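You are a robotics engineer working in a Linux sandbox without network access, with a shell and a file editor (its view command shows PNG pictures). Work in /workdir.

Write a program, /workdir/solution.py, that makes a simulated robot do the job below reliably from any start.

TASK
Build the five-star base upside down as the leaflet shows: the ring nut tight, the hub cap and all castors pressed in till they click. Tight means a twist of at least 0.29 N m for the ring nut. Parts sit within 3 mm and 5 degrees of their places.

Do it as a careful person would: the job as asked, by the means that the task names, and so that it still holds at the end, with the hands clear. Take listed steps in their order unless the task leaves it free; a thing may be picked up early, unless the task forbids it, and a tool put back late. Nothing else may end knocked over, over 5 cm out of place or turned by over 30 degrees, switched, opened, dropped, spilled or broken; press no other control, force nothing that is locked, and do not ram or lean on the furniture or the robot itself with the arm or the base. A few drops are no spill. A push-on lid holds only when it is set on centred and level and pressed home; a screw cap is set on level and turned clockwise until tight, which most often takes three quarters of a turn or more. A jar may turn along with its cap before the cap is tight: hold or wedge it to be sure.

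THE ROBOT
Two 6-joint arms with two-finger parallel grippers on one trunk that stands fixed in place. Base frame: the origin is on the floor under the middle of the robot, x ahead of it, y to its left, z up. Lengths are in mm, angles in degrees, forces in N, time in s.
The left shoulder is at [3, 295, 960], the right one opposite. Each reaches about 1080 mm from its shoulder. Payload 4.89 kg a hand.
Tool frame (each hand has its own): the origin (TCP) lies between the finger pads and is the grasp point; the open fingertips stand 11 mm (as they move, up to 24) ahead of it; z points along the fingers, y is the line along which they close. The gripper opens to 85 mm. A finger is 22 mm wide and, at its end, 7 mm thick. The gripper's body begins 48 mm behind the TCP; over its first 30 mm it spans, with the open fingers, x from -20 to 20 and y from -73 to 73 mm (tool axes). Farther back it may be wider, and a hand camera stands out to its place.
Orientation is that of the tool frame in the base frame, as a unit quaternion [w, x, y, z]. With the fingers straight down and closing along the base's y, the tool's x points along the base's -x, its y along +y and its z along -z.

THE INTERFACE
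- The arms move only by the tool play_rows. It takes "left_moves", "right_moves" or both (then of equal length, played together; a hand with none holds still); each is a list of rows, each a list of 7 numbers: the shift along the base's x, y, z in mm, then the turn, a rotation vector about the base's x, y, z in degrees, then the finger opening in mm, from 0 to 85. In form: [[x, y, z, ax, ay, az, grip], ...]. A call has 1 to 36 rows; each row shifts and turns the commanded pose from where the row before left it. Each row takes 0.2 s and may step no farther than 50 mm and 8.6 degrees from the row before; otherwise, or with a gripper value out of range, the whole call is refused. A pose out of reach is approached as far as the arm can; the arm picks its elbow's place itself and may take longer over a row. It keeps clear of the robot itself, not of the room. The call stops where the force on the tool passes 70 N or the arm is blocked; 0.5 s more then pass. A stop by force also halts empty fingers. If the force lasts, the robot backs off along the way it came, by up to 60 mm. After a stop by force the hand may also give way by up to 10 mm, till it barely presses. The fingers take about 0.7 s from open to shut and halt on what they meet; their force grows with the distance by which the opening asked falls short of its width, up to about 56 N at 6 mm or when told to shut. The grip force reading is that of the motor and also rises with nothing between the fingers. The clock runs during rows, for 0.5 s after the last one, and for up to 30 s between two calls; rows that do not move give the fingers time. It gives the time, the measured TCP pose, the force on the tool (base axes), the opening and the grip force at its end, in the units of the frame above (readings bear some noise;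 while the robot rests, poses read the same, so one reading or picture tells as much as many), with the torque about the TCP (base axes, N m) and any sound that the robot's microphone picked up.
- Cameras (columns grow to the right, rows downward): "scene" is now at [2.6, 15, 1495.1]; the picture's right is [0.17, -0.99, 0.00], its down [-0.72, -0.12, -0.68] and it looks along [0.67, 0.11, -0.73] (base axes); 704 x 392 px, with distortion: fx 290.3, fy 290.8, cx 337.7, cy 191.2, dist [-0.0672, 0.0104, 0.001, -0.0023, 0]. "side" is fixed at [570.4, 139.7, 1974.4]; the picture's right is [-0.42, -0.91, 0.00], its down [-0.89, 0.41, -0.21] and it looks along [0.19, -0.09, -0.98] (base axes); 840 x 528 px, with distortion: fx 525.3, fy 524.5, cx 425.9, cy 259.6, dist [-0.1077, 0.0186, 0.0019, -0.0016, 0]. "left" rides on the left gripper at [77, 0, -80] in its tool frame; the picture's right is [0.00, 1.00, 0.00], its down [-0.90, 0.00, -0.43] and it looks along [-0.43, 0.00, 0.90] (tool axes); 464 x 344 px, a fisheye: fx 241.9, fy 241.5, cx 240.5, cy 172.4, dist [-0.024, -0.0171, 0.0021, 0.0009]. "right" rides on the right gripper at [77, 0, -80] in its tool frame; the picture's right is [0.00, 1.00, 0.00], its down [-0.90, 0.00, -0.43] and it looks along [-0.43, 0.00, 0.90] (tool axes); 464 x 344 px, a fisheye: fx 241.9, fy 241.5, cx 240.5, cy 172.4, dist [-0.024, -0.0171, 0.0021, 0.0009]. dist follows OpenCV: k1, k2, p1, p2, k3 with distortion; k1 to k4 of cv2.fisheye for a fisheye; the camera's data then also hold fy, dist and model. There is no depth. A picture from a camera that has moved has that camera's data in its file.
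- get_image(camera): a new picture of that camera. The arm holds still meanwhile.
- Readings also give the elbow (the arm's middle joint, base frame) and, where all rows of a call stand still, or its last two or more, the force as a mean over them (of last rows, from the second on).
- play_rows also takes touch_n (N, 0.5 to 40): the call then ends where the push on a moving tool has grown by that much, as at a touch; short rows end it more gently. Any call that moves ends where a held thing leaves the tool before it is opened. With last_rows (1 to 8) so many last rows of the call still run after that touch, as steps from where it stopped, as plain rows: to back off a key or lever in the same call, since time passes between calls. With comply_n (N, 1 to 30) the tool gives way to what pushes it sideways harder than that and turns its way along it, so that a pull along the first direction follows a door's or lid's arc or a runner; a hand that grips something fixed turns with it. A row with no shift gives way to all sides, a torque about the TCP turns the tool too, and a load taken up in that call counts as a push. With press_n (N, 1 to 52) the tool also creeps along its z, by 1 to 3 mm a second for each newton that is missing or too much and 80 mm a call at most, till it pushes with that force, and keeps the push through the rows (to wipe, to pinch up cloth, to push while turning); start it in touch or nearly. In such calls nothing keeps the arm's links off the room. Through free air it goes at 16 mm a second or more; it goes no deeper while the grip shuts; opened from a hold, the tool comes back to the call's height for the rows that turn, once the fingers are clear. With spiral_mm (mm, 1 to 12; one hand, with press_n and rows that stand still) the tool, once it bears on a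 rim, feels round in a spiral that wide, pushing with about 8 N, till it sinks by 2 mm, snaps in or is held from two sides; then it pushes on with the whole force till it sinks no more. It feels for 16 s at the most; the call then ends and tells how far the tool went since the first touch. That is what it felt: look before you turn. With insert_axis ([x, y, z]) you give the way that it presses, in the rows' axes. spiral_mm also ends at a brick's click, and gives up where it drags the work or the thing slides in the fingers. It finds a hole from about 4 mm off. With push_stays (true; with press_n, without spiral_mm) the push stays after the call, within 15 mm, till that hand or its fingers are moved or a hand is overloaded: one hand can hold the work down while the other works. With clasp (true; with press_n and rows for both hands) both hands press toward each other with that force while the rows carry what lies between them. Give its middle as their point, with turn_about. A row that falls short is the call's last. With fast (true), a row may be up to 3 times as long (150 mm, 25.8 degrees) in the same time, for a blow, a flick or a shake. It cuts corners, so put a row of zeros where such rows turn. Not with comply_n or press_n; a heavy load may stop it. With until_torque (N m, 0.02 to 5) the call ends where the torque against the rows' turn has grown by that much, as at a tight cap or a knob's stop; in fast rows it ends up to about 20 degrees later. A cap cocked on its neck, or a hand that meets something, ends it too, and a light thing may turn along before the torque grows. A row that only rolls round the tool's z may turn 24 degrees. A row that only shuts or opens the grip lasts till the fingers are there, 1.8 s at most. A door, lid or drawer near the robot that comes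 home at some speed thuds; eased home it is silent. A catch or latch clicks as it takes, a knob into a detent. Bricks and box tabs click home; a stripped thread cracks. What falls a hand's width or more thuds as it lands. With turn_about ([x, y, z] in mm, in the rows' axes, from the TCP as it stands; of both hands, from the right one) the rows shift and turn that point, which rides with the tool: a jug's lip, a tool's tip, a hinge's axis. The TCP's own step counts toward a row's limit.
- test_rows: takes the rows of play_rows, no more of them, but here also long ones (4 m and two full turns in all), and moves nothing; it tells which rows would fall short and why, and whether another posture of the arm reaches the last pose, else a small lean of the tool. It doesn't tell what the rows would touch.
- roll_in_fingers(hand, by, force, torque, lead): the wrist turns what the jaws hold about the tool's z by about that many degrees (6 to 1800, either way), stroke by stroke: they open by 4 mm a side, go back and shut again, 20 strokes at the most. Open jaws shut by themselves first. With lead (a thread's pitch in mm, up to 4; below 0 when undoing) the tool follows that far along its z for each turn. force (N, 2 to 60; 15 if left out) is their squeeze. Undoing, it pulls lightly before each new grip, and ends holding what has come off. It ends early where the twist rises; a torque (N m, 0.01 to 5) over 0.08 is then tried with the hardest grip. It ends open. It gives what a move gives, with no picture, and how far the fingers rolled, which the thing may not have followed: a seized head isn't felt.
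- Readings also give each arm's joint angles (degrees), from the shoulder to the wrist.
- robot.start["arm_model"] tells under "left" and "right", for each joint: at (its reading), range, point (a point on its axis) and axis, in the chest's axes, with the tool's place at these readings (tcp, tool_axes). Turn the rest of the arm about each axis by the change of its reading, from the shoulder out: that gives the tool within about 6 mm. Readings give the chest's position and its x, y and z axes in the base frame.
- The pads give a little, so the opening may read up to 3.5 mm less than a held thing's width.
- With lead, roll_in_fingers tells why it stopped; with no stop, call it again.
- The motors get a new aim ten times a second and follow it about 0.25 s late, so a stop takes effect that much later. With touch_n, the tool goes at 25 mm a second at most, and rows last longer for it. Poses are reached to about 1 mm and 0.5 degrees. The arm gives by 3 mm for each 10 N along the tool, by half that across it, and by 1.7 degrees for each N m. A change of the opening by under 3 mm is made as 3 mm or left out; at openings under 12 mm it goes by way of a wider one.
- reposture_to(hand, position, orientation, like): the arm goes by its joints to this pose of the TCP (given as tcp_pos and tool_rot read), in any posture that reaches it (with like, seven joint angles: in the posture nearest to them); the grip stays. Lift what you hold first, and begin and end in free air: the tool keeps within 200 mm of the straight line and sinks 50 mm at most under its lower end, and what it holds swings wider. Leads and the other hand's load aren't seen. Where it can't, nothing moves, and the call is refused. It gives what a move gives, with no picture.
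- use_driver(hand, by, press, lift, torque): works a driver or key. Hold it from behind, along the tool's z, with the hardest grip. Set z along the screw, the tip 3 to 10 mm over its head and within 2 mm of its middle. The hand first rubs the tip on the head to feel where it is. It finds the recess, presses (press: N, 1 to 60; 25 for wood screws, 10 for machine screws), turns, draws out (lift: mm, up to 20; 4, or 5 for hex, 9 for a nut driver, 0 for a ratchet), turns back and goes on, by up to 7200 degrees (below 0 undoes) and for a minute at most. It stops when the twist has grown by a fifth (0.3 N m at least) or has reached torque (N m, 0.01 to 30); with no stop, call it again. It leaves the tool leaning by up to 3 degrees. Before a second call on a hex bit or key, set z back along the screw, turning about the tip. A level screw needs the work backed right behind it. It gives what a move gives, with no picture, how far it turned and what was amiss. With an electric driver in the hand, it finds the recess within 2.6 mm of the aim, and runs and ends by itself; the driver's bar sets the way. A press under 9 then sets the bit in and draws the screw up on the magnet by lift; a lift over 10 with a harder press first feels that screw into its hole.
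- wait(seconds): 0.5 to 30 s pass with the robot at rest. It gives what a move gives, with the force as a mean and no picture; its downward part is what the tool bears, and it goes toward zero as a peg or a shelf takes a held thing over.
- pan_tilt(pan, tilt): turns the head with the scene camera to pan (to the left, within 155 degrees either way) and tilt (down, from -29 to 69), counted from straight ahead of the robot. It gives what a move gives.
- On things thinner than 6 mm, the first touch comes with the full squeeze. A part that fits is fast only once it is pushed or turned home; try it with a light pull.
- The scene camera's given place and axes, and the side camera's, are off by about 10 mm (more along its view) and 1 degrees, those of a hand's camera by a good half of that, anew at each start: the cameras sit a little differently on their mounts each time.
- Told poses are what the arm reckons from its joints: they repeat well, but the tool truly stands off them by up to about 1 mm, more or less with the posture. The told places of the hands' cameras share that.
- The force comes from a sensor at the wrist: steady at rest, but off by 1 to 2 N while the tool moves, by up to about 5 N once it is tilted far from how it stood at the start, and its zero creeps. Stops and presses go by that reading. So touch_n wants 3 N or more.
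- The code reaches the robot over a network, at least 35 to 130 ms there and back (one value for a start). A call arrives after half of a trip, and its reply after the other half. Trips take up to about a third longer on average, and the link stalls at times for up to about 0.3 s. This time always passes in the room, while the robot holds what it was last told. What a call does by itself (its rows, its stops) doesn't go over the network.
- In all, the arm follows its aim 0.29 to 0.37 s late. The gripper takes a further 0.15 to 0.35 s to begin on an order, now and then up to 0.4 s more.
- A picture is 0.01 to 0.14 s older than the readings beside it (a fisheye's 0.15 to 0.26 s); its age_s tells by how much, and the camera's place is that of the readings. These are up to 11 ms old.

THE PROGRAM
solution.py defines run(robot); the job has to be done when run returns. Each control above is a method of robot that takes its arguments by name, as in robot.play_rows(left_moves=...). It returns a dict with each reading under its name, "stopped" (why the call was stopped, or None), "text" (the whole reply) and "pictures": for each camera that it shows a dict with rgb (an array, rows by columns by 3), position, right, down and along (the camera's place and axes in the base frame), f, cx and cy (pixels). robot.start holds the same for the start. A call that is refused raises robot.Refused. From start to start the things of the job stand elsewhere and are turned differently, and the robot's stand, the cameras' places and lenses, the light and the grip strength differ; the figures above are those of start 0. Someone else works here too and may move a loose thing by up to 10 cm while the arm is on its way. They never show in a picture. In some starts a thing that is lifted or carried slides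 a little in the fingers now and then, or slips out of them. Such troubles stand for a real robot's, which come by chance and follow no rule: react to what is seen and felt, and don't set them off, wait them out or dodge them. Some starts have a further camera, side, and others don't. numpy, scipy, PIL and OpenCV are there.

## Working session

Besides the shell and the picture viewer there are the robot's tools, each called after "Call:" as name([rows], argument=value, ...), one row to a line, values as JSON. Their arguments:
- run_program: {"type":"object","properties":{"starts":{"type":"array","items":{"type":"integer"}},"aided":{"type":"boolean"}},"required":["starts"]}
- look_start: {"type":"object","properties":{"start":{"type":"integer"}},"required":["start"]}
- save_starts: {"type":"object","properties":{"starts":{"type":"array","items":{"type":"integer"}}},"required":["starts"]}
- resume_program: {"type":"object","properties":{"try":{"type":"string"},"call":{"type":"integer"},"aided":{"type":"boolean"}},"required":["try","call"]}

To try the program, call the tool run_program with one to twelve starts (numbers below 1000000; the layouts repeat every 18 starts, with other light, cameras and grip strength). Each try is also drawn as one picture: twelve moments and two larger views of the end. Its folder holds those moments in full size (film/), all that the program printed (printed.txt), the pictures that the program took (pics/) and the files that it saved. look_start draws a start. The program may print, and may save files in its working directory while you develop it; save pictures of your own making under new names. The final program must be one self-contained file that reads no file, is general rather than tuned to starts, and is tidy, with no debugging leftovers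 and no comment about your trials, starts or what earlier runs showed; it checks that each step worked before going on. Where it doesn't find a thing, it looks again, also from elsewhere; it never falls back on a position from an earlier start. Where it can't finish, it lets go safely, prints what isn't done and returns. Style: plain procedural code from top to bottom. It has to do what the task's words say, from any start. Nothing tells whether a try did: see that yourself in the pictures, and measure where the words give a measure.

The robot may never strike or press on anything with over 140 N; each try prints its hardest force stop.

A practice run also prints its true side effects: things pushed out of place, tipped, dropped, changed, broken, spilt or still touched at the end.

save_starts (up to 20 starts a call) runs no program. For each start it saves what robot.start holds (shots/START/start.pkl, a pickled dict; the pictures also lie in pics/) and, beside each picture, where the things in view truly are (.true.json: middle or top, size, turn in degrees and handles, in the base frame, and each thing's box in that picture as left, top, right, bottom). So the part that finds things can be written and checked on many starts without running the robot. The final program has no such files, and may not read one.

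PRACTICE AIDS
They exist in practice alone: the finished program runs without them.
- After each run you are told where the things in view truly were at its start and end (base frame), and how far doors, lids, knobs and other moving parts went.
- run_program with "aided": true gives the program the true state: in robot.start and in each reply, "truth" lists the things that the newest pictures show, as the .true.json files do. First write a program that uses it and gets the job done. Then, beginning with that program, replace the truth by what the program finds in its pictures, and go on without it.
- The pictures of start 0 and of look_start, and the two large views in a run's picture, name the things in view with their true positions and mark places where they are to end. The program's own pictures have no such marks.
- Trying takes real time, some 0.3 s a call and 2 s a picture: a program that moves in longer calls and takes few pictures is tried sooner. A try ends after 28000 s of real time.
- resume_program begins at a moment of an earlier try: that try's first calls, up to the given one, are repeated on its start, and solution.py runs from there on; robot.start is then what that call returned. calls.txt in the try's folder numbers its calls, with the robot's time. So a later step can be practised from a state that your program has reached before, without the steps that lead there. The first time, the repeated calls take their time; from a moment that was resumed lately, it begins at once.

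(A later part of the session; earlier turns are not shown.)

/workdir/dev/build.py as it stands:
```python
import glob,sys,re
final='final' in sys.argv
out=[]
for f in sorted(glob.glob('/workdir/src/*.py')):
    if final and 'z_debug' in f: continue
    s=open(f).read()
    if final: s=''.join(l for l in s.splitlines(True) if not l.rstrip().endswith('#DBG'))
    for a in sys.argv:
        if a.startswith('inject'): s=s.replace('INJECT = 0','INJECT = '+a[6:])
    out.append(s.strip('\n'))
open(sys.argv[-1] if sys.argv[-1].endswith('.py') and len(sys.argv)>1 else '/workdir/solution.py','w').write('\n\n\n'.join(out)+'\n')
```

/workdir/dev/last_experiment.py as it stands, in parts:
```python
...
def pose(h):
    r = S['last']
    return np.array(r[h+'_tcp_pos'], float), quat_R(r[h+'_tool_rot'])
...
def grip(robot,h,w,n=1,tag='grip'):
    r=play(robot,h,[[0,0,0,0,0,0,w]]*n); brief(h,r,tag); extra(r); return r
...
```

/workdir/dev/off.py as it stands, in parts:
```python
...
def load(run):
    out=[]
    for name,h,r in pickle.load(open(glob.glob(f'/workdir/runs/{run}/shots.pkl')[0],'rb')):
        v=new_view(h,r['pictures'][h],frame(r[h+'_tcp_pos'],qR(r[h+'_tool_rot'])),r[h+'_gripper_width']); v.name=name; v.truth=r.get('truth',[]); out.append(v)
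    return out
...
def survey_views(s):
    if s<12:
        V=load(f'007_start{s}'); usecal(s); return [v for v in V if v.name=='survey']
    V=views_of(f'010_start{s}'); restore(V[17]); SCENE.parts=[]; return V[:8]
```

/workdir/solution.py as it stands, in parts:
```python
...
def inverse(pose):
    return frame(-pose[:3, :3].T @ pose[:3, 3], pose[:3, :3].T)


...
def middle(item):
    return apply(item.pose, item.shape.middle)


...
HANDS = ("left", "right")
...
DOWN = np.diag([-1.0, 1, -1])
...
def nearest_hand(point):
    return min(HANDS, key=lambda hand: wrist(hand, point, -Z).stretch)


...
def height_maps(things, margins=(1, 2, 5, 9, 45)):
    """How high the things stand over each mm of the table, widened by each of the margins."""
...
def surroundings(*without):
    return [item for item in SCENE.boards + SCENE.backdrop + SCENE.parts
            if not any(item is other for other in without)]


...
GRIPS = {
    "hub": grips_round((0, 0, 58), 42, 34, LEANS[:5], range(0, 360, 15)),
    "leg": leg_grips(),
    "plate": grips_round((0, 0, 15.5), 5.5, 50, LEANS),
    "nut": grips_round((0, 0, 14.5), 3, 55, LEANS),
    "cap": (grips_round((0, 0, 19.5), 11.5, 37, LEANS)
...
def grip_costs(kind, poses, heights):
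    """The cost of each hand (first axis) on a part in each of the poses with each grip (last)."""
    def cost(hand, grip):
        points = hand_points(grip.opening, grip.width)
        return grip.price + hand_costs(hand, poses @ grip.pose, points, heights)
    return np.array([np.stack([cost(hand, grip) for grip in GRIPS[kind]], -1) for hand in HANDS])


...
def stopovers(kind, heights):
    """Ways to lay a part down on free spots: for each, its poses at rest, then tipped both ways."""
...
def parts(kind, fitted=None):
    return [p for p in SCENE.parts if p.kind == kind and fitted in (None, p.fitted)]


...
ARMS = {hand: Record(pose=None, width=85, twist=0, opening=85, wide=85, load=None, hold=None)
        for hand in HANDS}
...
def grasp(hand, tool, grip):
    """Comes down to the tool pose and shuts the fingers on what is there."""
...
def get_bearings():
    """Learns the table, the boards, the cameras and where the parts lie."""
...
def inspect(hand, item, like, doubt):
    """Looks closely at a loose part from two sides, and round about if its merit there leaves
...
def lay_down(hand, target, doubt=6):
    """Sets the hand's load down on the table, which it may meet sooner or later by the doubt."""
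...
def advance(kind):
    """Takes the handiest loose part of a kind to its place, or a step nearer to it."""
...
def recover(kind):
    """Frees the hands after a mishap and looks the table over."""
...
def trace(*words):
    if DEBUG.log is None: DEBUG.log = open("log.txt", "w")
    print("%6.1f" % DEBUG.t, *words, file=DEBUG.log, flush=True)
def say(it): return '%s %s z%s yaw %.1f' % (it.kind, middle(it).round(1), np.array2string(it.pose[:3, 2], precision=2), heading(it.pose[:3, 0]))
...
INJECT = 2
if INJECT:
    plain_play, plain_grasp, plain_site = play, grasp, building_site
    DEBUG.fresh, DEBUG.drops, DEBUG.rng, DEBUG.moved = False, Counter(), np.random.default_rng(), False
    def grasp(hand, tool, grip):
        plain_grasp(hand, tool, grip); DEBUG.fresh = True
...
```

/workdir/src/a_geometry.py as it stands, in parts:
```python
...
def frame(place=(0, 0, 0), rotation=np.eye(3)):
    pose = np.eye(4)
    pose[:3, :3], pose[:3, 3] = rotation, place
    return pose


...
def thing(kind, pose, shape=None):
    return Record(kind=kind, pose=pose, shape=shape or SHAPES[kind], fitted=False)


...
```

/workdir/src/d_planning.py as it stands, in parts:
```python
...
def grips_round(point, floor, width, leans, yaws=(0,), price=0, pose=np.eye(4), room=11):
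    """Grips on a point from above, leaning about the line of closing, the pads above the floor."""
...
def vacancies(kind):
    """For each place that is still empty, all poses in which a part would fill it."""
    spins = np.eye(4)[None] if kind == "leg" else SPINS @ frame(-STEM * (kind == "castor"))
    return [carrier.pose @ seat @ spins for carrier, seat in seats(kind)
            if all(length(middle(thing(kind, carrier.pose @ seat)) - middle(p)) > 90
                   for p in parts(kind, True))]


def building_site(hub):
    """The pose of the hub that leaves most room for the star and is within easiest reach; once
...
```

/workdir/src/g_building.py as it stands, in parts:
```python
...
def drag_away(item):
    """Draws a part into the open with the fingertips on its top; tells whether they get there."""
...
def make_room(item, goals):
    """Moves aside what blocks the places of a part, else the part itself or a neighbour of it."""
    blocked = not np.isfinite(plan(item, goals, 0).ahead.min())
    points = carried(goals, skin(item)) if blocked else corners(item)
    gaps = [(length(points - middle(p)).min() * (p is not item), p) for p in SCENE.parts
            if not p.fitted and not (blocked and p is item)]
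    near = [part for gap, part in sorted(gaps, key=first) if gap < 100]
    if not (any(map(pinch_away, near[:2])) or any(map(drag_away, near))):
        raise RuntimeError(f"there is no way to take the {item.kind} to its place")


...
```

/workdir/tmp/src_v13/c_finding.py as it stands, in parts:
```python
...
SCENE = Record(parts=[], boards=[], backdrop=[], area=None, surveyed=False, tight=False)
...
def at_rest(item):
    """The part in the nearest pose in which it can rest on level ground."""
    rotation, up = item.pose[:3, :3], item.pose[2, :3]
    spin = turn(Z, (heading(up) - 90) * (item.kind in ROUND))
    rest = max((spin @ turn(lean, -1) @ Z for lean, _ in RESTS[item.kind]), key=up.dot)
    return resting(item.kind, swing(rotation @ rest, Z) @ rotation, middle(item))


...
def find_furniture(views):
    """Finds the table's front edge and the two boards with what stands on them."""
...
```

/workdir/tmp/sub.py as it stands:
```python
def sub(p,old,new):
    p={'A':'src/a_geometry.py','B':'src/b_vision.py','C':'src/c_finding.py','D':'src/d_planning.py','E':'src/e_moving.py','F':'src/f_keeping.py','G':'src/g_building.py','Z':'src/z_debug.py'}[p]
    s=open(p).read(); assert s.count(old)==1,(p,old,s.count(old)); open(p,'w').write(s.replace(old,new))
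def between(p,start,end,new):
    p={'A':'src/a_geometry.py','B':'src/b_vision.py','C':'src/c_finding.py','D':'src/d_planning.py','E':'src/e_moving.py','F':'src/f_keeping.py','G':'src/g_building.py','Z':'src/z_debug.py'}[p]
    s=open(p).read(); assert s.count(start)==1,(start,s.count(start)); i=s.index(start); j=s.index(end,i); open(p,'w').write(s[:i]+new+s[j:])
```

```bash
cd /workdir; python3 - <<'E'
exec(open('tmp/sub.py').read())
sub('G','any(map(pinch_away, near[:2]))','any(map(pinch_away, near))')
E
(ROT=6 python3 tmp/t10.py 0 1 2 3 4 5 6 7 > tmp/o1.txt 2>&1 &  ROT=6 python3 tmp/t10.py 8 9 10 11 12 13 14 15 > tmp/o2.txt 2>&1; wait); cat tmp/o1.txt tmp/o2.txt | grep -E "site|castor|STUCK|Error|bush" | cut -c1-170
```

```text
0 site [190.  116.5] 3 (0.3s) hub l 0.0 leg: l0(0>0) l0(0>0) l0(0>0) l1(0>0) l1(0>0) [5s]
   bush: r0(0>0) r0(0>0) l0(0>0) l2(15>15) l6(30>30) [2s]
   castor: r0(1>0) r1(2>0) r4(35>45) r7(45>45) r*10(2>0) l4(45>45) [8s]
1 site [200.   201.86] 15 (0.3s) hub l 0.0 leg: l0(0>0) l0(0>0) l0(0>0) l0(0>0) l1(3>0) [5s]
   bush: l0(0>0) l0(0>0) r0(0>0) r1(15>15) l4(30>30) [2s]
   castor: r0(1>0) r*10(1>0) l4(45>45) r*12(29>30) l4(45>45) r*12(0>0) l4(45>45) r*12(1>0) l4(45>45) [23s]
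2 site [200.  176.5] 75 (0.4s) hub l 0.0 leg: l0(0>0) l0(0>0) l0(0>0) l1(0>0) l1(0>0) [5s]
   bush: r0(0>0) r0(0>0) l0(0>0) r1(15>15) l2(15>15) [2s]
   castor: r0(1>0) l4(45>45) r7(28>45) r*10(0>0) l4(45>45) r4(46>45) [10s]
3 site [180. 257.] 4 (0.4s) hub l 0.0 leg: l0(0>0) l0(0>0) l0(0>0) l1(0>0) l1(0>0) [5s]
   bush: l0(0>0) r0(0>0) r0(0>0) l0(0>0) r*22(15>52) l*11(20>59) l0(0>0) [6s]
   castor: r0(1>0) l4(29>45) r7(44>45) l*11(15>15) l4(45>45) r*12(0>0) l4(45>45) [12s]
4 site [190.   301.23] -2 (0.4s) hub l 0.0 leg: l0(0>0) l0(0>0) l0(0>0) l1(0>0) l1(0>0) [5s]
   bush: l0(0>0) l0(0>0) r0(0>0) r3(30>30) r*12(20>59) l1(15>15) [4s]
   castor: r0(1>0) r5(45>45) l6(46>45) l*11(15>15) l4(45>45) r*12(0>0) l4(45>45) [11s]
5 site [180.  256.5] 6 (0.3s) hub l 0.0 leg: l0(0>0) l0(0>0) l0(0>0) l1(0>0) l1(0>0) [5s]
   bush: l0(0>0) r0(0>0) r0(0>0) l0(0>0) l1(0>0) [3s]
   castor: r0(0>0) r5(59>45) l*11(15>15) l4(45>45) r*11(15>15) l4(45>45) r*12(2>0) l4(45>45) [17s]
6 site [200.  194.5] 18 (0.4s) hub l 0.0 leg: l0(0>0) l0(0>0) l0(0>0) l0(0>0) l1(0>0) [5s]
   bush: r0(0>0) l0(0>0) l1(0>0) l1(15>15) r3(30>30) [2s]
   castor: r5(54>45) r5(55>45) r*10(0>0) l4(45>45) r*11(1>0) l4(45>45) r*12(1>0) l4(45>45) [16s]
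7 site [190.  266.5] -2 (0.4s) hub l 0.0 leg: l0(0>0) l0(0>0) l0(0>0) l1(0>0) l1(12>15) [5s]
   bush: l0(0>0) r0(0>0) r0(0>0) l0(0>0) l4(15>15) [2s]
   castor: r*10(1>0) l4(45>45) l*12(14>15) l4(45>45) r*12(2>0) l4(45>45) r*12(0>0) l4(45>45) r*14(29>30) l4(45>45) [32s]
8 site [190.  266.5] 5 (0.3s) hub l 0.0 leg: l0(0>0) l0(0>0) l0(0>0) l1(0>0) l1(0>0) [4s]
   bush: l0(0>0) r0(0>0) l0(0>0) r1(0>0) r*19(0>0) l*11(20>59) l0(0>0) [6s]
   castor: r4(46>45) l5(47>45) r7(46>45) r*14(14>0) l4(45>45) l*10(1>0) l4(45>45) [12s]
9 site [190. 210.] 9 (0.3s) hub l 0.5 leg: l0(0>0) l0(0>0) l0(0>0) l1(0>0) l1(0>0) [5s]
   bush: l0(0>0) l0(0>0) r1(15>15) r1(15>15) r*14(20>59) l3(30>30) [4s]
   castor: r7(46>45) r*12(2>0) l4(45>45) r*14(29>30) l4(45>45) r*14(2>0) l4(45>45) r*11(0>0) l4(45>45) [21s]
10 site [200.   268.37] 17 (0.4s) hub l 0.0 leg: l0(0>0) l0(0>0) l0(0>0) l1(0>0) l1(0>0) [5s]
   bush: r0(0>0) l0(0>0) r0(0>0) l0(0>0) l1(0>0) [2s]
   castor: l4(34>45) l5(46>45) l*10(1>0) r4(45>45) r*12(0>0) l4(45>45) r*12(1>0) l4(45>45) [17s]
11 site [180.   184.62] 3 (0.4s) hub l 0.6 leg: l0(0>0) l0(0>0) l1(0>0) l1(15>15) l1(0>0) [5s]
   bush: l0(0>0) r0(0>0) l0(0>0) r1(15>15) r*15(40>39) l4(30>30) [4s]
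   castor: r1(1>0) r*10(16>0) r4(45>45) r*10(1>0) l4(45>45) r5(44>45) r*13(30>30) l4(45>45) [18s]
12 site [190.  291.5] 4 (0.4s) hub l 0.0 leg: l0(0>0) l0(0>0) l0(0>0) l1(0>0) l1(0>0) [5s]
   bush: l0(0>0) l1(0>0) r3(30>30) r*12(20>59) l1(15>15) l*23(15>52) l*12(20>59) l1(15>15) [9s]
   castor: r7(44>45) r*10(0>0) l4(45>45) l*12(14>0) l4(45>45) r*13(15>15) l4(45>45) l*13(19>15) l4(45>45) [22s]
13 site [190.  164.5] 82 (0.4s) hub l 0.0 leg: l0(0>0) l0(0>0) l0(0>0) l1(0>0) l1(0>0) [5s]
   bush: l0(0>0) r0(0>0) r0(0>0) l1(15>15) l3(15>15) [2s]
   castor: r0(1>0) r4(46>45) r5(45>45) r*12(1>0) l4(45>45) r*13(28>30) l4(45>45) [11s]
14 site [190.  291.5] 2 (0.4s) hub l 0.0 leg: l0(0>0) l0(0>0) l0(0>0) l1(0>0) l1(0>0) [5s]
   bush: l0(0>0) l0(0>0) l0(0>0) r3(30>30) l3(30>30) [2s]
   castor: r5(60>45) l7(31>45) r11(45>45) l*12(0>0) l4(45>45) l*13(1>0) l4(45>45) [14s]
15 site [200.  151.5] 16 (0.4s) hub l 0.0 leg: l0(0>0) l0(0>0) l0(0>0) l0(0>0) l7(0>0) [5s]
   bush: r0(0>0) r0(0>0) r0(0>0) l1(0>0) l7(45>45) [2s]
   castor: r0(2>0) r4(48>45) r*8(14>31) l1(31>15) r*11(11>0) l4(45>45) r*11(12>0) r4(45>45) [19s]
```

```bash
cd /workdir; python3 - <<'E'
exec(open('tmp/sub.py').read())
sub('Z','''if INJECT:
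    plain_play''','''if INJECT == 3:
    def roll_to(item, want):
        heights = height_maps(surroundings(item)); rests = stopovers(item.kind, heights)
        rests = rests[[want(r[0, 0]) for r in rests]]
        costs = grip_costs(item.kind, rests, heights) + grip_costs(item.kind, item.pose[None], heights)[:, None, None]
        h, r, t, s, g = np.unravel_index(np.argmin(costs), costs.shape); hand, grip = HANDS[h], GRIPS[item.kind][g]; arm = ARMS[hand]
        trace("roll", hand, costs.min(), g, say(item))
        grasp(hand, item.pose @ grip.pose, grip); arm.load, arm.hold = item, inverse(arm.pose) @ item.pose
        lay_down(hand, rests[r, t, s]); trace("expected", say(item))
        if not inspect(hand, item, DOWN, 0.6): inspect(hand, item, DOWN, 0.33)
    def build():
        global handiest
        try: get_bearings()
        except RuntimeError: get_bearings()
        def attempt(f):
            try: f()
            except RuntimeError as e: trace("MISHAP", e); recover("leg")
        for _ in range(3):
            if not parts("hub", True): attempt(lambda: advance("hub"))
        def drags(item):
            hand = nearest_hand(middle(item)); inspect(hand, item, DOWN, 0.4); drag_away(item); trace("expected", say(item)); inspect(hand, item, DOWN, 0.45)
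        attempt(lambda: drags(max(parts("bush"), key=lambda p: middle(p)[1])))
        attempt(lambda: drags(min(parts("bush"), key=lambda p: abs(p.pose[2, 2]))))
        attempt(lambda: drags(max(parts("castor"), key=lambda p: middle(p)[1])))
        leg = min(parts("leg"), key=lambda p: middle(p)[1])
        attempt(lambda: inspect("left", leg, DOWN, 0.6))
        attempt(lambda: roll_to(leg, lambda p: abs(p[2, 1]) > 0.9))
        attempt(lambda: roll_to(leg, lambda p: p[2, 2] < -0.9))
        plain = handiest
        handiest = lambda items, goals: plain([min(items, key=lambda p: middle(p)[1])], goals)
        for _ in range(5):
            if not parts("leg", True): attempt(lambda: advance("leg"))
if INJECT in (1, 2):
    plain_play''')
E
python3 dev/build.py inject3; python3 -m py_compile solution.py
```

```text
(no output)
```

Call:
run_program(starts=[25,27,28,29])

```text
start 25: the program ran to its end; ended at 375 s after 184 calls; force stops 0; side effects: none; picture: runs/014_start25/film.png
truly, at the start (base frame, mm): star base hub middle [855.0, 230.0, 777.0], turned -72.0 degrees; star base leg middle [739.0, 801.0, 764.0], turned 0.0 degrees; castor bush middle [663.0, -52.0, 762.0], turned -91.0 degrees; star base leg middle [739.0, 739.0, 764.0], turned 0.0 degrees; castor bush middle [771.0, -45.0, 762.0], turned -66.0 degrees; star base leg middle [739.0, 677.0, 764.0], turned 0.0 degrees; castor bush middle [622.0, 10.0, 753.0], turned 8.0 degrees; star base leg middle [949.0, 462.0, 759.0], turned 139.0 degrees; castor bush middle [858.0, -326.0, 762.0], turned 43.0 degrees; star base leg middle [739.0, 553.0, 764.0], turned 0.0 degrees; castor bush middle [870.0, -266.0, 762.0], turned 88.0 degrees; clamp plate middle [950.0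, 759.0, 758.0], turned -90.0 degrees; soft tread castor middle [736.0, 20.0, 762.0], turned -179.0 degrees; soft tread castor middle [743.0, -158.0, 771.0], turned 168.0 degrees; soft tread castor middle [737.0, -249.0, 771.0], turned 124.0 degrees; soft tread castor middle [942.0, -39.0, 762.0], turned -29.0 degrees
truly, at the end (base frame, mm): star base hub middle [763.0, 268.0, 777.0], turned -89.0 degrees; star base leg middle [739.0, 801.0, 764.0], turned 0.0 degrees; castor bush middle [663.0, -52.0, 762.0], turned -91.0 degrees; star base leg middle [739.0, 739.0, 764.0], turned 0.0 degrees; castor bush middle [771.0, -45.0, 762.0], turned -66.0 degrees; star base leg middle [739.0, 677.0, 764.0], turned 0.0 degrees; castor bush middle [645.0, 48.0, 753.0], turned 8.0 degrees; star base leg middle [898.0, 270.0, 755.0], turned 1.0 degrees; castor bush middle [858.0, -326.0, 762.0], turned 43.0 degrees; star base leg middle [739.0, 553.0, 764.0], turned 0.0 degrees; castor bush middle [894.0, -242.0, 762.0], turned 88.0 degrees; clamp plate middle [950.0, 759.0, 758.0], turned -90.0 degrees; soft tread castor middle [739.0, 60.0, 762.0], turned -178.0 degrees; soft tread castor middle [743.0, -158.0, 771.0], turned 168.0 degrees; soft tread castor middle [737.0, -249.0, 771.0], turned 124.0 degrees; soft tread castor middle [942.0, -39.0, 762.0], turned -29.0 degrees
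Not done: fitting 4 leg(s) and the steps after it.
t 375.2

start 27: the program ran to its end; ended at 356 s after 177 calls; force stops 0; side effects: none; picture: runs/014_start27/film.png
truly, at the start (base frame, mm): star base hub middle [918.0, 172.0, 777.0], turned -68.0 degrees; star base leg middle [774.0, 765.0, 764.0], turned 0.0 degrees; castor bush middle [777.0, -202.0, 762.0], turned -133.0 degrees; star base leg middle [774.0, 703.0, 764.0], turned 0.0 degrees; castor bush middle [659.0, -42.0, 753.0], turned 142.0 degrees; star base leg middle [774.0, 641.0, 764.0], turned 0.0 degrees; castor bush middle [652.0, -148.0, 753.0], turned -125.0 degrees; star base leg middle [774.0, 579.0, 764.0], turned 0.0 degrees; castor bush middle [671.0, -324.0, 753.0], turned -28.0 degrees; star base leg middle [774.0, 517.0, 764.0], turned 0.0 degrees; castor bush middle [705.0, -394.0, 750.0], turned -177.0 degrees; clamp plate middle [985.0, 723.0, 758.0], turned -90.0 degrees; soft tread castor middle [781.0, -50.0, 762.0], turned -149.0 degrees; soft tread castor middle [835.0, -154.0, 771.0], turned 109.0 degrees; soft tread castor middle [862.0, -338.0, 771.0], turned -80.0 degrees; soft tread castor middle [966.0, -49.0, 762.0], turned -120.0 degrees
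truly, at the end (base frame, mm): star base hub middle [798.0, 211.0, 777.0], turned -78.0 degrees; star base leg middle [774.0, 765.0, 764.0], turned 0.0 degrees; castor bush middle [777.0, -202.0, 762.0], turned -133.0 degrees; star base leg middle [774.0, 703.0, 764.0], turned 0.0 degrees; castor bush middle [660.0, -7.0, 753.0], turned 142.0 degrees; star base leg middle [774.0, 641.0, 764.0], turned 0.0 degrees; castor bush middle [652.0, -148.0, 753.0], turned -125.0 degrees; star base leg middle [774.0, 579.0, 764.0], turned 0.0 degrees; castor bush middle [671.0, -324.0, 753.0], turned -28.0 degrees; star base leg middle [929.0, 239.0, 755.0], turned 12.0 degrees; castor bush middle [704.0, -416.0, 753.0], turned 154.0 degrees; clamp plate middle [985.0, 723.0, 758.0], turned -90.0 degrees; soft tread castor middle [773.0, -9.0, 762.0], turned -149.0 degrees; soft tread castor middle [835.0, -154.0, 771.0], turned 109.0 degrees; soft tread castor middle [862.0, -338.0, 771.0], turned -80.0 degrees; soft tread castor middle [966.0, -49.0, 762.0], turned -120.0 degrees
Not done: fitting 4 leg(s) and the steps after it.
t 355.5

start 28: the program ran to its end; ended at 391 s after 193 calls; force stops 0; side effects: none; picture: runs/014_start28/film.png
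truly, at the start (base frame, mm): star base hub middle [779.0, 202.0, 777.0], turned -80.0 degrees; star base leg middle [668.0, 801.0, 764.0], turned 0.0 degrees; castor bush middle [662.0, 25.0, 753.0], turned -37.0 degrees; star base leg middle [668.0, 739.0, 764.0], turned 0.0 degrees; castor bush middle [692.0, -187.0, 762.0], turned 32.0 degrees; star base leg middle [668.0, 677.0, 764.0], turned 0.0 degrees; castor bush middle [550.0, -85.0, 753.0], turned -27.0 degrees; star base leg middle [668.0, 615.0, 764.0], turned 0.0 degrees; castor bush middle [832.0, -308.0, 762.0], turned 93.0 degrees; star base leg middle [668.0, 553.0, 764.0], turned 0.0 degrees; castor bush middle [737.0, -330.0, 762.0], turned 178.0 degrees; clamp plate middle [904.0, 805.0, 758.0], turned -127.0 degrees; soft tread castor middle [603.0, 5.0, 763.0], turned -29.0 degrees; soft tread castor middle [746.0, -49.0, 771.0], turned 158.0 degrees; soft tread castor middle [581.0, -357.0, 766.0], turned -96.0 degrees; soft tread castor middle [824.0, 9.0, 762.0], turned -132.0 degrees
truly, at the end (base frame, mm): star base hub middle [712.0, 268.0, 777.0], turned -68.0 degrees; star base leg middle [668.0, 801.0, 764.0], turned 0.0 degrees; castor bush middle [717.0, 45.0, 753.0], turned 41.0 degrees; star base leg middle [668.0, 739.0, 764.0], turned 0.0 degrees; castor bush middle [692.0, -187.0, 762.0], turned 32.0 degrees; star base leg middle [668.0, 677.0, 764.0], turned 0.0 degrees; castor bush middle [550.0, -85.0, 753.0], turned -27.0 degrees; star base leg middle [668.0, 615.0, 764.0], turned 0.0 degrees; castor bush middle [832.0, -308.0, 762.0], turned 93.0 degrees; star base leg middle [836.0, 317.0, 755.0], turned 22.0 degrees; castor bush middle [737.0, -330.0, 762.0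], turned 178.0 degrees; clamp plate middle [904.0, 805.0, 758.0], turned -127.0 degrees; soft tread castor middle [603.0, 5.0, 763.0], turned -29.0 degrees; soft tread castor middle [746.0, -49.0, 771.0], turned 158.0 degrees; soft tread castor middle [581.0, -357.0, 766.0], turned -96.0 degrees; soft tread castor middle [837.0, 49.0, 762.0], turned -132.0 degrees
Not done: fitting 4 leg(s) and the steps after it.
t 391.4

start 29: the program ran to its end; ended at 376 s after 181 calls; force stops 0; side effects: none; picture: runs/014_start29/film.png
truly, at the start (base frame, mm): star base hub middle [918.0, 152.0, 777.0], turned -75.0 degrees; star base leg middle [809.0, 730.0, 764.0], turned 0.0 degrees; castor bush middle [730.0, -139.0, 762.0], turned 65.0 degrees; star base leg middle [809.0, 668.0, 764.0], turned 0.0 degrees; castor bush middle [898.0, -91.0, 753.0], turned -105.0 degrees; star base leg middle [809.0, 606.0, 764.0], turned 0.0 degrees; castor bush middle [707.0, -197.0, 753.0], turned 67.0 degrees; star base leg middle [809.0, 544.0, 764.0], turned 0.0 degrees; castor bush middle [808.0, -317.0, 762.0], turned -104.0 degrees; star base leg middle [809.0, 482.0, 764.0], turned 0.0 degrees; castor bush middle [735.0, -432.0, 750.0], turned -165.0 degrees; clamp plate middle [1020.0, 688.0, 758.0], turned -90.0 degrees; soft tread castor middle [800.0, -49.0, 762.0], turned 22.0 degrees; soft tread castor middle [831.0, -121.0, 771.0], turned -117.0 degrees; soft tread castor middle [823.0, -418.0, 768.0], turned 57.0 degrees; soft tread castor middle [971.0, -73.0, 762.0], turned 125.0 degrees
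truly, at the end (base frame, mm): star base hub middle [822.0, 184.0, 777.0], turned -79.0 degrees; star base leg middle [809.0, 730.0, 764.0], turned 0.0 degrees; castor bush middle [730.0, -139.0, 762.0], turned 65.0 degrees; star base leg middle [809.0, 668.0, 764.0], turned 0.0 degrees; castor bush middle [900.0, -56.0, 753.0], turned -104.0 degrees; star base leg middle [809.0, 606.0, 764.0], turned 0.0 degrees; castor bush middle [707.0, -197.0, 753.0], turned 67.0 degrees; star base leg middle [809.0, 544.0, 764.0], turned 0.0 degrees; castor bush middle [808.0, -317.0, 762.0], turned -104.0 degrees; star base leg middle [838.0, 317.0, 755.0], turned 84.0 degrees; castor bush middle [728.0, -458.0, 753.0], turned 113.0 degrees; clamp plate middle [1020.0, 688.0, 758.0], turned -90.0 degrees; soft tread castor middle [800.0, -49.0, 762.0], turned 22.0 degrees; soft tread castor middle [831.0, -121.0, 771.0], turned -117.0 degrees; soft tread castor middle [823.0, -418.0, 768.0], turned 57.0 degrees; soft tread castor middle [983.0, -31.0, 762.0], turned 125.0 degrees
Not done: fitting 4 leg(s) and the steps after it.
t 375.6
```

```bash
cd /workdir; for s in 25 27 28 29; do echo == $s; grep -E "MISHAP|drag|roll [lr]|expected|inspect|choice|confirm|search" runs/014_start$s/log.txt | awk '$1>60' | grep -v "search 0 0\.[012]" | cut -c1-140 | tail -32; done
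```

```text
== 25
  85.0 inspect 0.05 hub [840.6 244.  780.7] z[-0.01 -0.    1.  ] yaw 23.3 moved [-14.7  13.3   4. ] [ 0.1 -0.5  5.4]
  89.8    search 0 0.86 hub [828.1 278.2 776.7] z[-0. -0.  1.] yaw 18.0
  89.8 choice left 0.0 True 115 hub [828.1 278.2 776.7] z[-0. -0.  1.] yaw 18.0
  95.5 inspect 0.82 hub [828.5 277.8 776.7] z[-0. -0.  1.] yaw 18.1 moved [ 0.4 -0.4  0. ] [ 0.  -0.   0.1]
  95.5 choice left 0.0 True 115 hub [828.5 277.8 776.7] z[-0. -0.  1.] yaw 18.1
 114.6 inspect 0.84 hub [763.6 268.3 776.7] z[-0. -0.  1.] yaw 0.9 moved [ 0.4  0.5 -0. ] [ 0.  -0.   2.8]
 120.2 inspect 0.88 bush [622.5  10.3 753.6] z[-0.  0.  1.] yaw -0.0 moved [ 0.6  1.1 -0. ] [-0.  -0.   0.1]
 120.2 drag 1.8 right [22.5 39.   0. ] bush [622.5  10.3 753.6] z[-0.  0.  1.] yaw -0.0
 134.4 expected bush [645.2  48.8 753.6] z[-0.  0.  1.] yaw 0.1
 144.4 inspect 0.89 bush [644.9  48.1 753.6] z[ 0. -0.  1.] yaw 0.2 moved [-0.4 -0.7 -0. ] [0.  0.  0.1]
 154.0 inspect 0.87 bush [ 868.9 -266.5  762.6] z[-0. -0.  1.] yaw 0.1 moved [0.6 0.1 0. ] [-0. -0. -0.]
 154.0 drag 1.8 right [31.8 31.8  0. ] bush [ 868.9 -266.5  762.6] z[-0. -0.  1.] yaw 0.1
 163.0 expected bush [ 899.9 -235.1  762.6] z[-0. -0.  1.] yaw -0.0
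 168.2 inspect 0.9 bush [ 893.  -242.1  762.6] z[-0. -0.  1.] yaw 0.3 moved [-6.9 -7.   0. ] [-0.   0.   0.3]
 178.0 inspect 0.61 castor [733.6  36.6 760.7] z[-0.03  1.    0.  ] yaw 1.4 moved [0.7 0.7 0. ] [ 0.1 -0.2  1.1]
 178.0 drag 3.6 right [ 0. 45.  0.] castor [733.6  36.6 760.7] z[-0.03  1.    0.  ] yaw 1.4
 192.8 expected castor [733.4  81.9 760.7] z[-0.03  1.    0.  ] yaw 1.4
 202.8 inspect 0.62 castor [736.9  76.8 760.6] z[-0.04  1.    0.  ] yaw 2.5 moved [ 3.5 -5.  -0.1] [-0.1 -0.1  1.1]
 209.4 inspect 0.81 leg [948.9 461.7 758.6] z[ 0.01 -0.06  1.  ] yaw 139.1 moved [ 0.9 -0.6 -0.5] [ 1.5 -1.3 -0.1]
 209.4 roll left inf 0 leg [948.9 461.7 758.6] z[ 0.01 -0.06  1.  ] yaw 139.1
 223.3 MISHAP the left hand was held up on its way
 261.2 roll left inf 0 leg [630.8 469.1 754.9] z[ 0. -0.  1.] yaw -0.2
 288.8 MISHAP the left hand was held up on its way
 329.7 choice left 0.0 True 0 leg [631.6 468.9 754.9] z[0. 0. 1.] yaw 0.3
 348.0 inspect 0.83 leg [631.4 468.6 754.9] z[ 0. -0.  1.] yaw 0.3 moved [-0.2 -0.4  0. ] [0. 0. 0.]
 348.0 choice left 0.0 True 0 leg [631.4 468.6 754.9] z[ 0. -0.  1.] yaw 0.3
 370.1 confirm 0.88 moved [-0.4  0.3 -0.1] [-0.1  0.1  0.2]
== 27
  82.0 inspect 0.82 hub [919.3 172.6 776.7] z[-0.  0.  1.] yaw 21.7 moved [-0.1 -0.  -0. ] [-0.   0.  -0.1]
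  82.0 choice left 0.5 True 115 hub [919.3 172.6 776.7] z[-0.  0.  1.] yaw 21.7
 100.6 inspect 0.84 hub [798.5 212.  776.7] z[-0. -0.  1.] yaw 12.0 moved [-0.  0. -0.] [ 0.  -0.   2.5]
 109.6 inspect 0.91 bush [656.9 -41.8 753.6] z[-0. -0.  1.] yaw 0.3 moved [-0.6 -0.3 -0. ] [ 0.  -0.   0.5]
 109.6 drag 1.8 left [ 0. 45.  0.] bush [656.9 -41.8 753.6] z[-0. -0.  1.] yaw 0.3
 125.1 expected bush [656.3   3.8 753.6] z[-0. -0.  1.] yaw 0.2
 134.8 inspect 0.87 bush [658.9  -6.9 753.6] z[-0.  0.  1.] yaw 0.2 moved [  2.6 -10.7   0. ] [-0.  0. -0.]
 140.8 inspect 0.47 bush [ 704.  -394.   750.4] z[-0.03 -0.98  0.2 ] yaw -1.9 moved [0.3 0.  2. ] [-0.1 -0.  -0.4]
 140.8 drag 1.7 right [-11.6 -43.5   0. ] bush [ 704.  -394.   750.4] z[-0.03 -0.98  0.2 ] yaw -1.9
 149.6 expected bush [ 692.3 -437.8  750.4] z[-0.04 -0.98  0.2 ] yaw -2.4
 154.9 inspect 0.48 bush [ 703.  -415.6  753.6] z[ 0.  0. -1.] yaw -0.2 moved [10.1  9.  19.3] [101.4  -2.3   1.6]
 161.1 inspect 0.58 castor [770.1 -37.3 760. ] z[-0.52  0.85  0.01] yaw 31.5 moved [-0.4  0.3 -0.7] [ 1.8  0.9 -0.1]
 161.1 drag 3.6 left [-11.6  43.5   0. ] castor [770.1 -37.3 760. ] z[-0.52  0.85  0.01] yaw 31.5
 176.6 expected castor [758.5   6.4 760. ] z[-0.52  0.85  0.01] yaw 31.5
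 186.5 inspect 0.64 castor [762.2   4.  760.4] z[-0.51  0.86  0.  ] yaw 30.9 moved [ 3.8 -2.4  0.4] [-0.  -0.3 -0.6]
 195.7 inspect 0.85 leg [773.5 518.  763.9] z[ 0. -0.  1.] yaw 0.1 moved [-0.3  0.4  0. ] [0.  0.  0.1]
 195.7 roll left inf 0 leg [773.5 518.  763.9] z[ 0. -0.  1.] yaw 0.1
 205.4 MISHAP the left hand was held up on its way
 244.4 roll left inf 0 leg [709.4 394.7 755. ] z[ 0. -0.  1.] yaw -59.1
 271.9 MISHAP the left hand was held up on its way
 310.0 choice left 0.2 True 0 leg [704.6 386.8 754.9] z[-0.  0.  1.] yaw -59.5
 329.1 inspect 0.77 leg [705.2 387.5 755.3] z[-0.06 -0.02  1.  ] yaw -59.4 moved [ 1.5  1.  -0.8] [ 1.3 -3.5  0.1]
 329.1 choice left 0.2 True 0 leg [705.2 387.5 755.3] z[-0.06 -0.02  1.  ] yaw -59.4
 350.5 confirm 0.9 moved [-0.4  0.2 -0.8] [-0.1 -0.1 -0.2]
== 28
  83.7 inspect 0.83 hub [778.7 201.9 776.7] z[-0.  0.  1.] yaw 9.7 moved [-0.1  0.   0. ] [0.  0.  0.1]
  83.7 choice left 0.0 True 115 hub [778.7 201.9 776.7] z[-0.  0.  1.] yaw 9.7
 102.5 inspect 0.83 hub [712.3 267.7 776.7] z[-0.  0.  1.] yaw 19.9 moved [0.5 0.1 0. ] [-0.  -0.   2.2]
 107.8 inspect 0.82 bush [662.1  24.9 751.3] z[-0. -0.  1.] yaw -0.5 moved [ 1.  -0.4 -2.3] [ 0.  -0.  -0.8]
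 107.8 drag 1.8 right [39.  22.5  0. ] bush [662.1  24.9 751.3] z[-0. -0.  1.] yaw -0.5
 121.9 expected bush [700.9  47.  751.3] z[-0. -0.  1.] yaw -0.5
 132.0 inspect 0.17 bush [716.9  31.9 750.1] z[-0. -0.  1.] yaw -0.1 moved [ 16.1 -15.1  -1.2] [ 0.2 -0.1  0.4]
 137.2    search 0 0.55 bush [732.2  22.6 750.4] z[-0.81  0.55  0.2 ] yaw -124.0
 143.1 inspect 0.62 bush [731.7  23.  750.4] z[-0.77  0.6   0.2 ] yaw -127.8 moved [-1.1 -0.3 -0. ] [-0.1  0.  -3.8]
 143.1 drag 1.7 right [-11.6  43.5   0. ] bush [731.7  23.  750.4] z[-0.77  0.6   0.2 ] yaw -127.8
 157.6 expected bush [720.2  66.  750.4] z[-0.77  0.6   0.2 ] yaw -127.8
 167.9 inspect 0.36 bush [716.   44.8 753.6] z[ 0. -0. -1.] yaw -0.5 moved [-14.6 -13.1  19.3] [  52.  -106.9   87.3]
 173.1    search 0 0.51 bush [716.2  45.3 753.6] z[ 0.  0. -1.] yaw -0.1
 178.9 inspect 0.64 castor [810.9  17.9 760.5] z[-0.74  0.67  0.  ] yaw 47.8 moved [ 0.6 -0.3 -0.6] [-0.2 -1.  -0.5]
 178.9 drag 3.6 right [11.6 43.5  0. ] castor [810.9  17.9 760.5] z[-0.74  0.67  0.  ] yaw 47.8
 193.8 expected castor [822.4  60.3 760.5] z[-0.74  0.67  0.  ] yaw 47.8
 203.8 inspect 0.73 castor [824.   58.1 760.6] z[-0.74  0.67  0.  ] yaw 47.7 moved [ 1.7 -2.2  0.1] [ 0.1  0.1 -0.1]
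 210.9 inspect 0.92 leg [667.4 552.2 763.9] z[ 0. -0.  1.] yaw 0.0 moved [ 0.  -0.3 -0. ] [ 0.  -0.  -0.1]
 210.9 roll left inf 0 leg [667.4 552.2 763.9] z[ 0. -0.  1.] yaw 0.0
 221.4 MISHAP the left hand was held up on its way
 264.1 roll left inf 0 leg [601.9 409.7 755. ] z[ 0. -0.  1.] yaw -60.0
 290.3 MISHAP the left hand was held up on its way
 358.5 choice left 0.2 True 0 leg [601.7 409.6 755. ] z[ 0. -0.  1.] yaw -59.7
 364.0 inspect 0.88 leg [601.6 409.6 754.9] z[-0.  0.  1.] yaw -59.5 moved [-0.4 -0.2 -0. ] [-0.  -0.   0.2]
 364.0 choice left 0.2 True 0 leg [601.6 409.6 754.9] z[-0.  0.  1.] yaw -59.5
 386.5 confirm 0.9 moved [-0.7 -0.4 -0.4] [-0.   0.   0.1]
== 29
  86.6 inspect 0.82 hub [918.  151.3 776.7] z[-0. -0.  1.] yaw 14.7 moved [ 0.  -0.1  0. ] [-0.  0.  0.]
  86.6 choice left 0.6 True 115 hub [918.  151.3 776.7] z[-0. -0.  1.] yaw 14.7
 106.3 inspect 0.83 hub [822.4 183.7 776.7] z[-0. -0.  1.] yaw 5.3 moved [ 0.4 -0.6 -0. ] [ 0.  -0.   2.7]
 116.3 inspect 0.85 bush [896.2 -90.3 753.6] z[-0.  0.  1.] yaw -0.4 moved [-0.3  0.5  0. ] [-0.   0.  -0.7]
 116.3 drag 2.3 right [ 0. 45.  0.] bush [896.2 -90.3 753.6] z[-0.  0.  1.] yaw -0.4
 125.4 expected bush [896.4 -44.8 753.6] z[-0.  0.  1.] yaw -0.1
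 131.3 inspect 0.87 bush [898.6 -55.8 753.6] z[-0.  0.  1.] yaw -0.1 moved [  2.2 -11.   -0. ] [-0. -0. -0.]
 137.8 inspect 0.59 bush [ 733.5 -431.7  750.4] z[ 0.18 -0.96  0.2 ] yaw 10.7 moved [-1.   1.6  2.3] [0.7 0.3 3.7]
 137.8 drag 1.7 right [-22.5 -39.    0. ] bush [ 733.5 -431.7  750.4] z[ 0.18 -0.96  0.2 ] yaw 10.7
 147.3 expected bush [ 709.9 -470.   750.4] z[ 0.18 -0.96  0.2 ] yaw 10.7
 153.2 inspect 0.77 bush [ 726.4 -457.8  753.6] z[ 0.  0. -1.] yaw 0.0 moved [19.  -0.7 19.3] [101.1   9.4  -7.9]
 159.9 inspect 0.69 castor [982.1 -61.3 760.9] z[ 0.82  0.57 -0.01] yaw -55.1 moved [-0.2  0.8  0.2] [-0.1 -0.4  0.8]
 159.9 drag 4.8 right [11.6 43.5  0. ] castor [982.1 -61.3 760.9] z[ 0.82  0.57 -0.01] yaw -55.1
 171.3 expected castor [993.4 -18.5 760.9] z[ 0.82  0.58 -0.01] yaw -54.7
 177.2 inspect 0.64 castor [994.6 -20.  760.9] z[ 0.82  0.57 -0.  ] yaw -55.5 moved [ 1.2 -1.5  0. ] [ 0.3  0.1 -0.8]
 187.7 inspect 0.86 leg [809.4 481.7 763.9] z[ 0. -0.  1.] yaw 0.0 moved [ 0.6 -0.  -0. ] [ 0.   0.  -0.1]
 187.7 roll left inf 0 leg [809.4 481.7 763.9] z[ 0. -0.  1.] yaw 0.0
 198.7 MISHAP the left hand was held up on its way
 239.8 roll left inf 0 leg [703.  -37.9 754.9] z[0. 0. 1.] yaw 60.0
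 270.1 MISHAP the left hand was held up on its way
 341.3 choice left 0.5 True 0 leg [703.5 -43.5 754.9] z[0. 0. 1.] yaw 59.7
 347.4 inspect 0.82 leg [704.2 -43.9 754.9] z[0. 0. 1.] yaw 59.9 moved [ 1.1 -0.6 -0. ] [-0.   0.   0.2]
 347.4 choice left 0.5 True 0 leg [704.2 -43.9 754.9] z[0. 0. 1.] yaw 59.9
 370.4 confirm 0.85 moved [ 0.6 -0.3 -0.4] [-0.1  0.1  0. ]
```

```bash
cd /workdir; python3 - <<'E'
exec(open('tmp/sub.py').read())
sub('Z','''if INJECT == 3:
''','''if INJECT == 3:
    GRIPS["leg"] += grips_round((100, 0, 9), 2.5, 29, (0, 25, -25), (0, 180), 9, frame((0, 0, 14.9)))
''')
between('Z','        def drags(item):','        leg = min(parts("leg")','')
sub('Z','''        trace("roll", hand, costs.min(), g, say(item))
''','''        trace("roll", hand, costs.min(), g, say(item))
        if not np.isfinite(costs.min()): return
''')
E
cat > tmp/w2.py <<'E'
exec(open('dev/off.py').read())
GRIPS["leg"] += grips_round((100, 0, 9), 2.5, 29, (0, 25, -25), (0, 180), 9, frame((0, 0, 14.9)))
for s in (0,1,2,3):
    V=survey_views(s); find_furniture(V)
    SCENE.parts=[thing(k,p) for k,p in pickle.load(open(f'tmp/parts{s}.pkl','rb'))]
    hub=parts('hub')[0]; hub.pose=building_site(hub); hub.fitted=True
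    item=min(parts('leg'),key=lambda p:middle(p)[1]); item.pose=at_rest(item).pose
    for want in (lambda p: abs(p[2, 1]) > 0.9,lambda p: p[2, 2] < -0.9):
        heights = height_maps(surroundings(item)); rests = stopovers(item.kind, heights)
        rests = rests[[want(r[0, 0]) for r in rests]]
        costs = grip_costs(item.kind, rests, heights) + grip_costs(item.kind, item.pose[None], heights)[:, None, None]
        h, r, t, s, g = np.unravel_index(np.argmin(costs), costs.shape); item.pose=rests[r,0,s]; print(costs.min(),h,t,g,say(item))
    for k in range(4):
        c=handiest([item],np.concatenate(vacancies('leg'))); item.pose=c.target; item.pose=at_rest(item).pose; print('  ',c.cost,c.direct,say(item))
        if c.direct: break
E
python3 tmp/w2.py; python3 dev/build.py inject3
```

```text
19.718308928360358 0 2 124 leg [683.  273.  756.1] z[-0.5  -0.87  0.  ] yaw -30.0
1.7431498011648972 0 2 88 leg [683.  273.  754.9] z[-0. -0. -1.] yaw -30.0
   21.479153197883978 False leg [691.  -51.  756.1] z[ 0.5   0.87 -0.  ] yaw -30.0
   10.728962553476897 False leg [691. -51. 755.] z[0. 0. 1.] yaw -30.0
   0.0071859453651188735 True leg [898.4 123.7 755. ] z[0. 0. 1.] yaw 3.1
19.89210161016751 0 2 124 leg [843.   61.  756.1] z[-0.5  -0.87  0.  ] yaw -30.0
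1.7128093553303267 0 2 88 leg [843.   61.  754.9] z[-0. -0. -1.] yaw -30.0
   21.44380830307348 False leg [764.   38.  756.1] z[ 0.5   0.87 -0.  ] yaw -30.0
   10.728802556153122 False leg [764.  38. 755.] z[0. 0. 1.] yaw -30.0
   0.016597053163756727 True leg [868.  236.7 755. ] z[0. 0. 1.] yaw 15.0
19.80702277082254 0 2 127 leg [678.   38.  756.1] z[0. 1. 0.] yaw 180.0
1.7217803625456292 0 2 91 leg [678.   38.  754.9] z[ 0.  0. -1.] yaw 180.0
   21.776995639565744 False leg [678.   38.  756.1] z[ 1. -0. -0.] yaw -90.0
   10.890878679165088 False leg [856. 316. 755.] z[0. 0. 1.] yaw 0.0
   0.0037214531958831547 True leg [908.4 184.  755. ] z[0. 0. 1.] yaw 3.2
19.731104533426038 0 2 124 leg [596.  132.  756.1] z[-0.5  -0.87  0.  ] yaw -30.0
1.7170053733760664 0 2 88 leg [596.  132.  754.9] z[-0. -0. -1.] yaw -30.0
   21.442723387689647 False leg [596.  132.  756.1] z[ 0.5   0.87 -0.  ] yaw -30.0
   10.72571462181697 False leg [596. 132. 755.] z[0. 0. 1.] yaw -30.0
   0.00871196439438627 True leg [820.3 267.  755. ] z[0. 0. 1.] yaw 4.3
```

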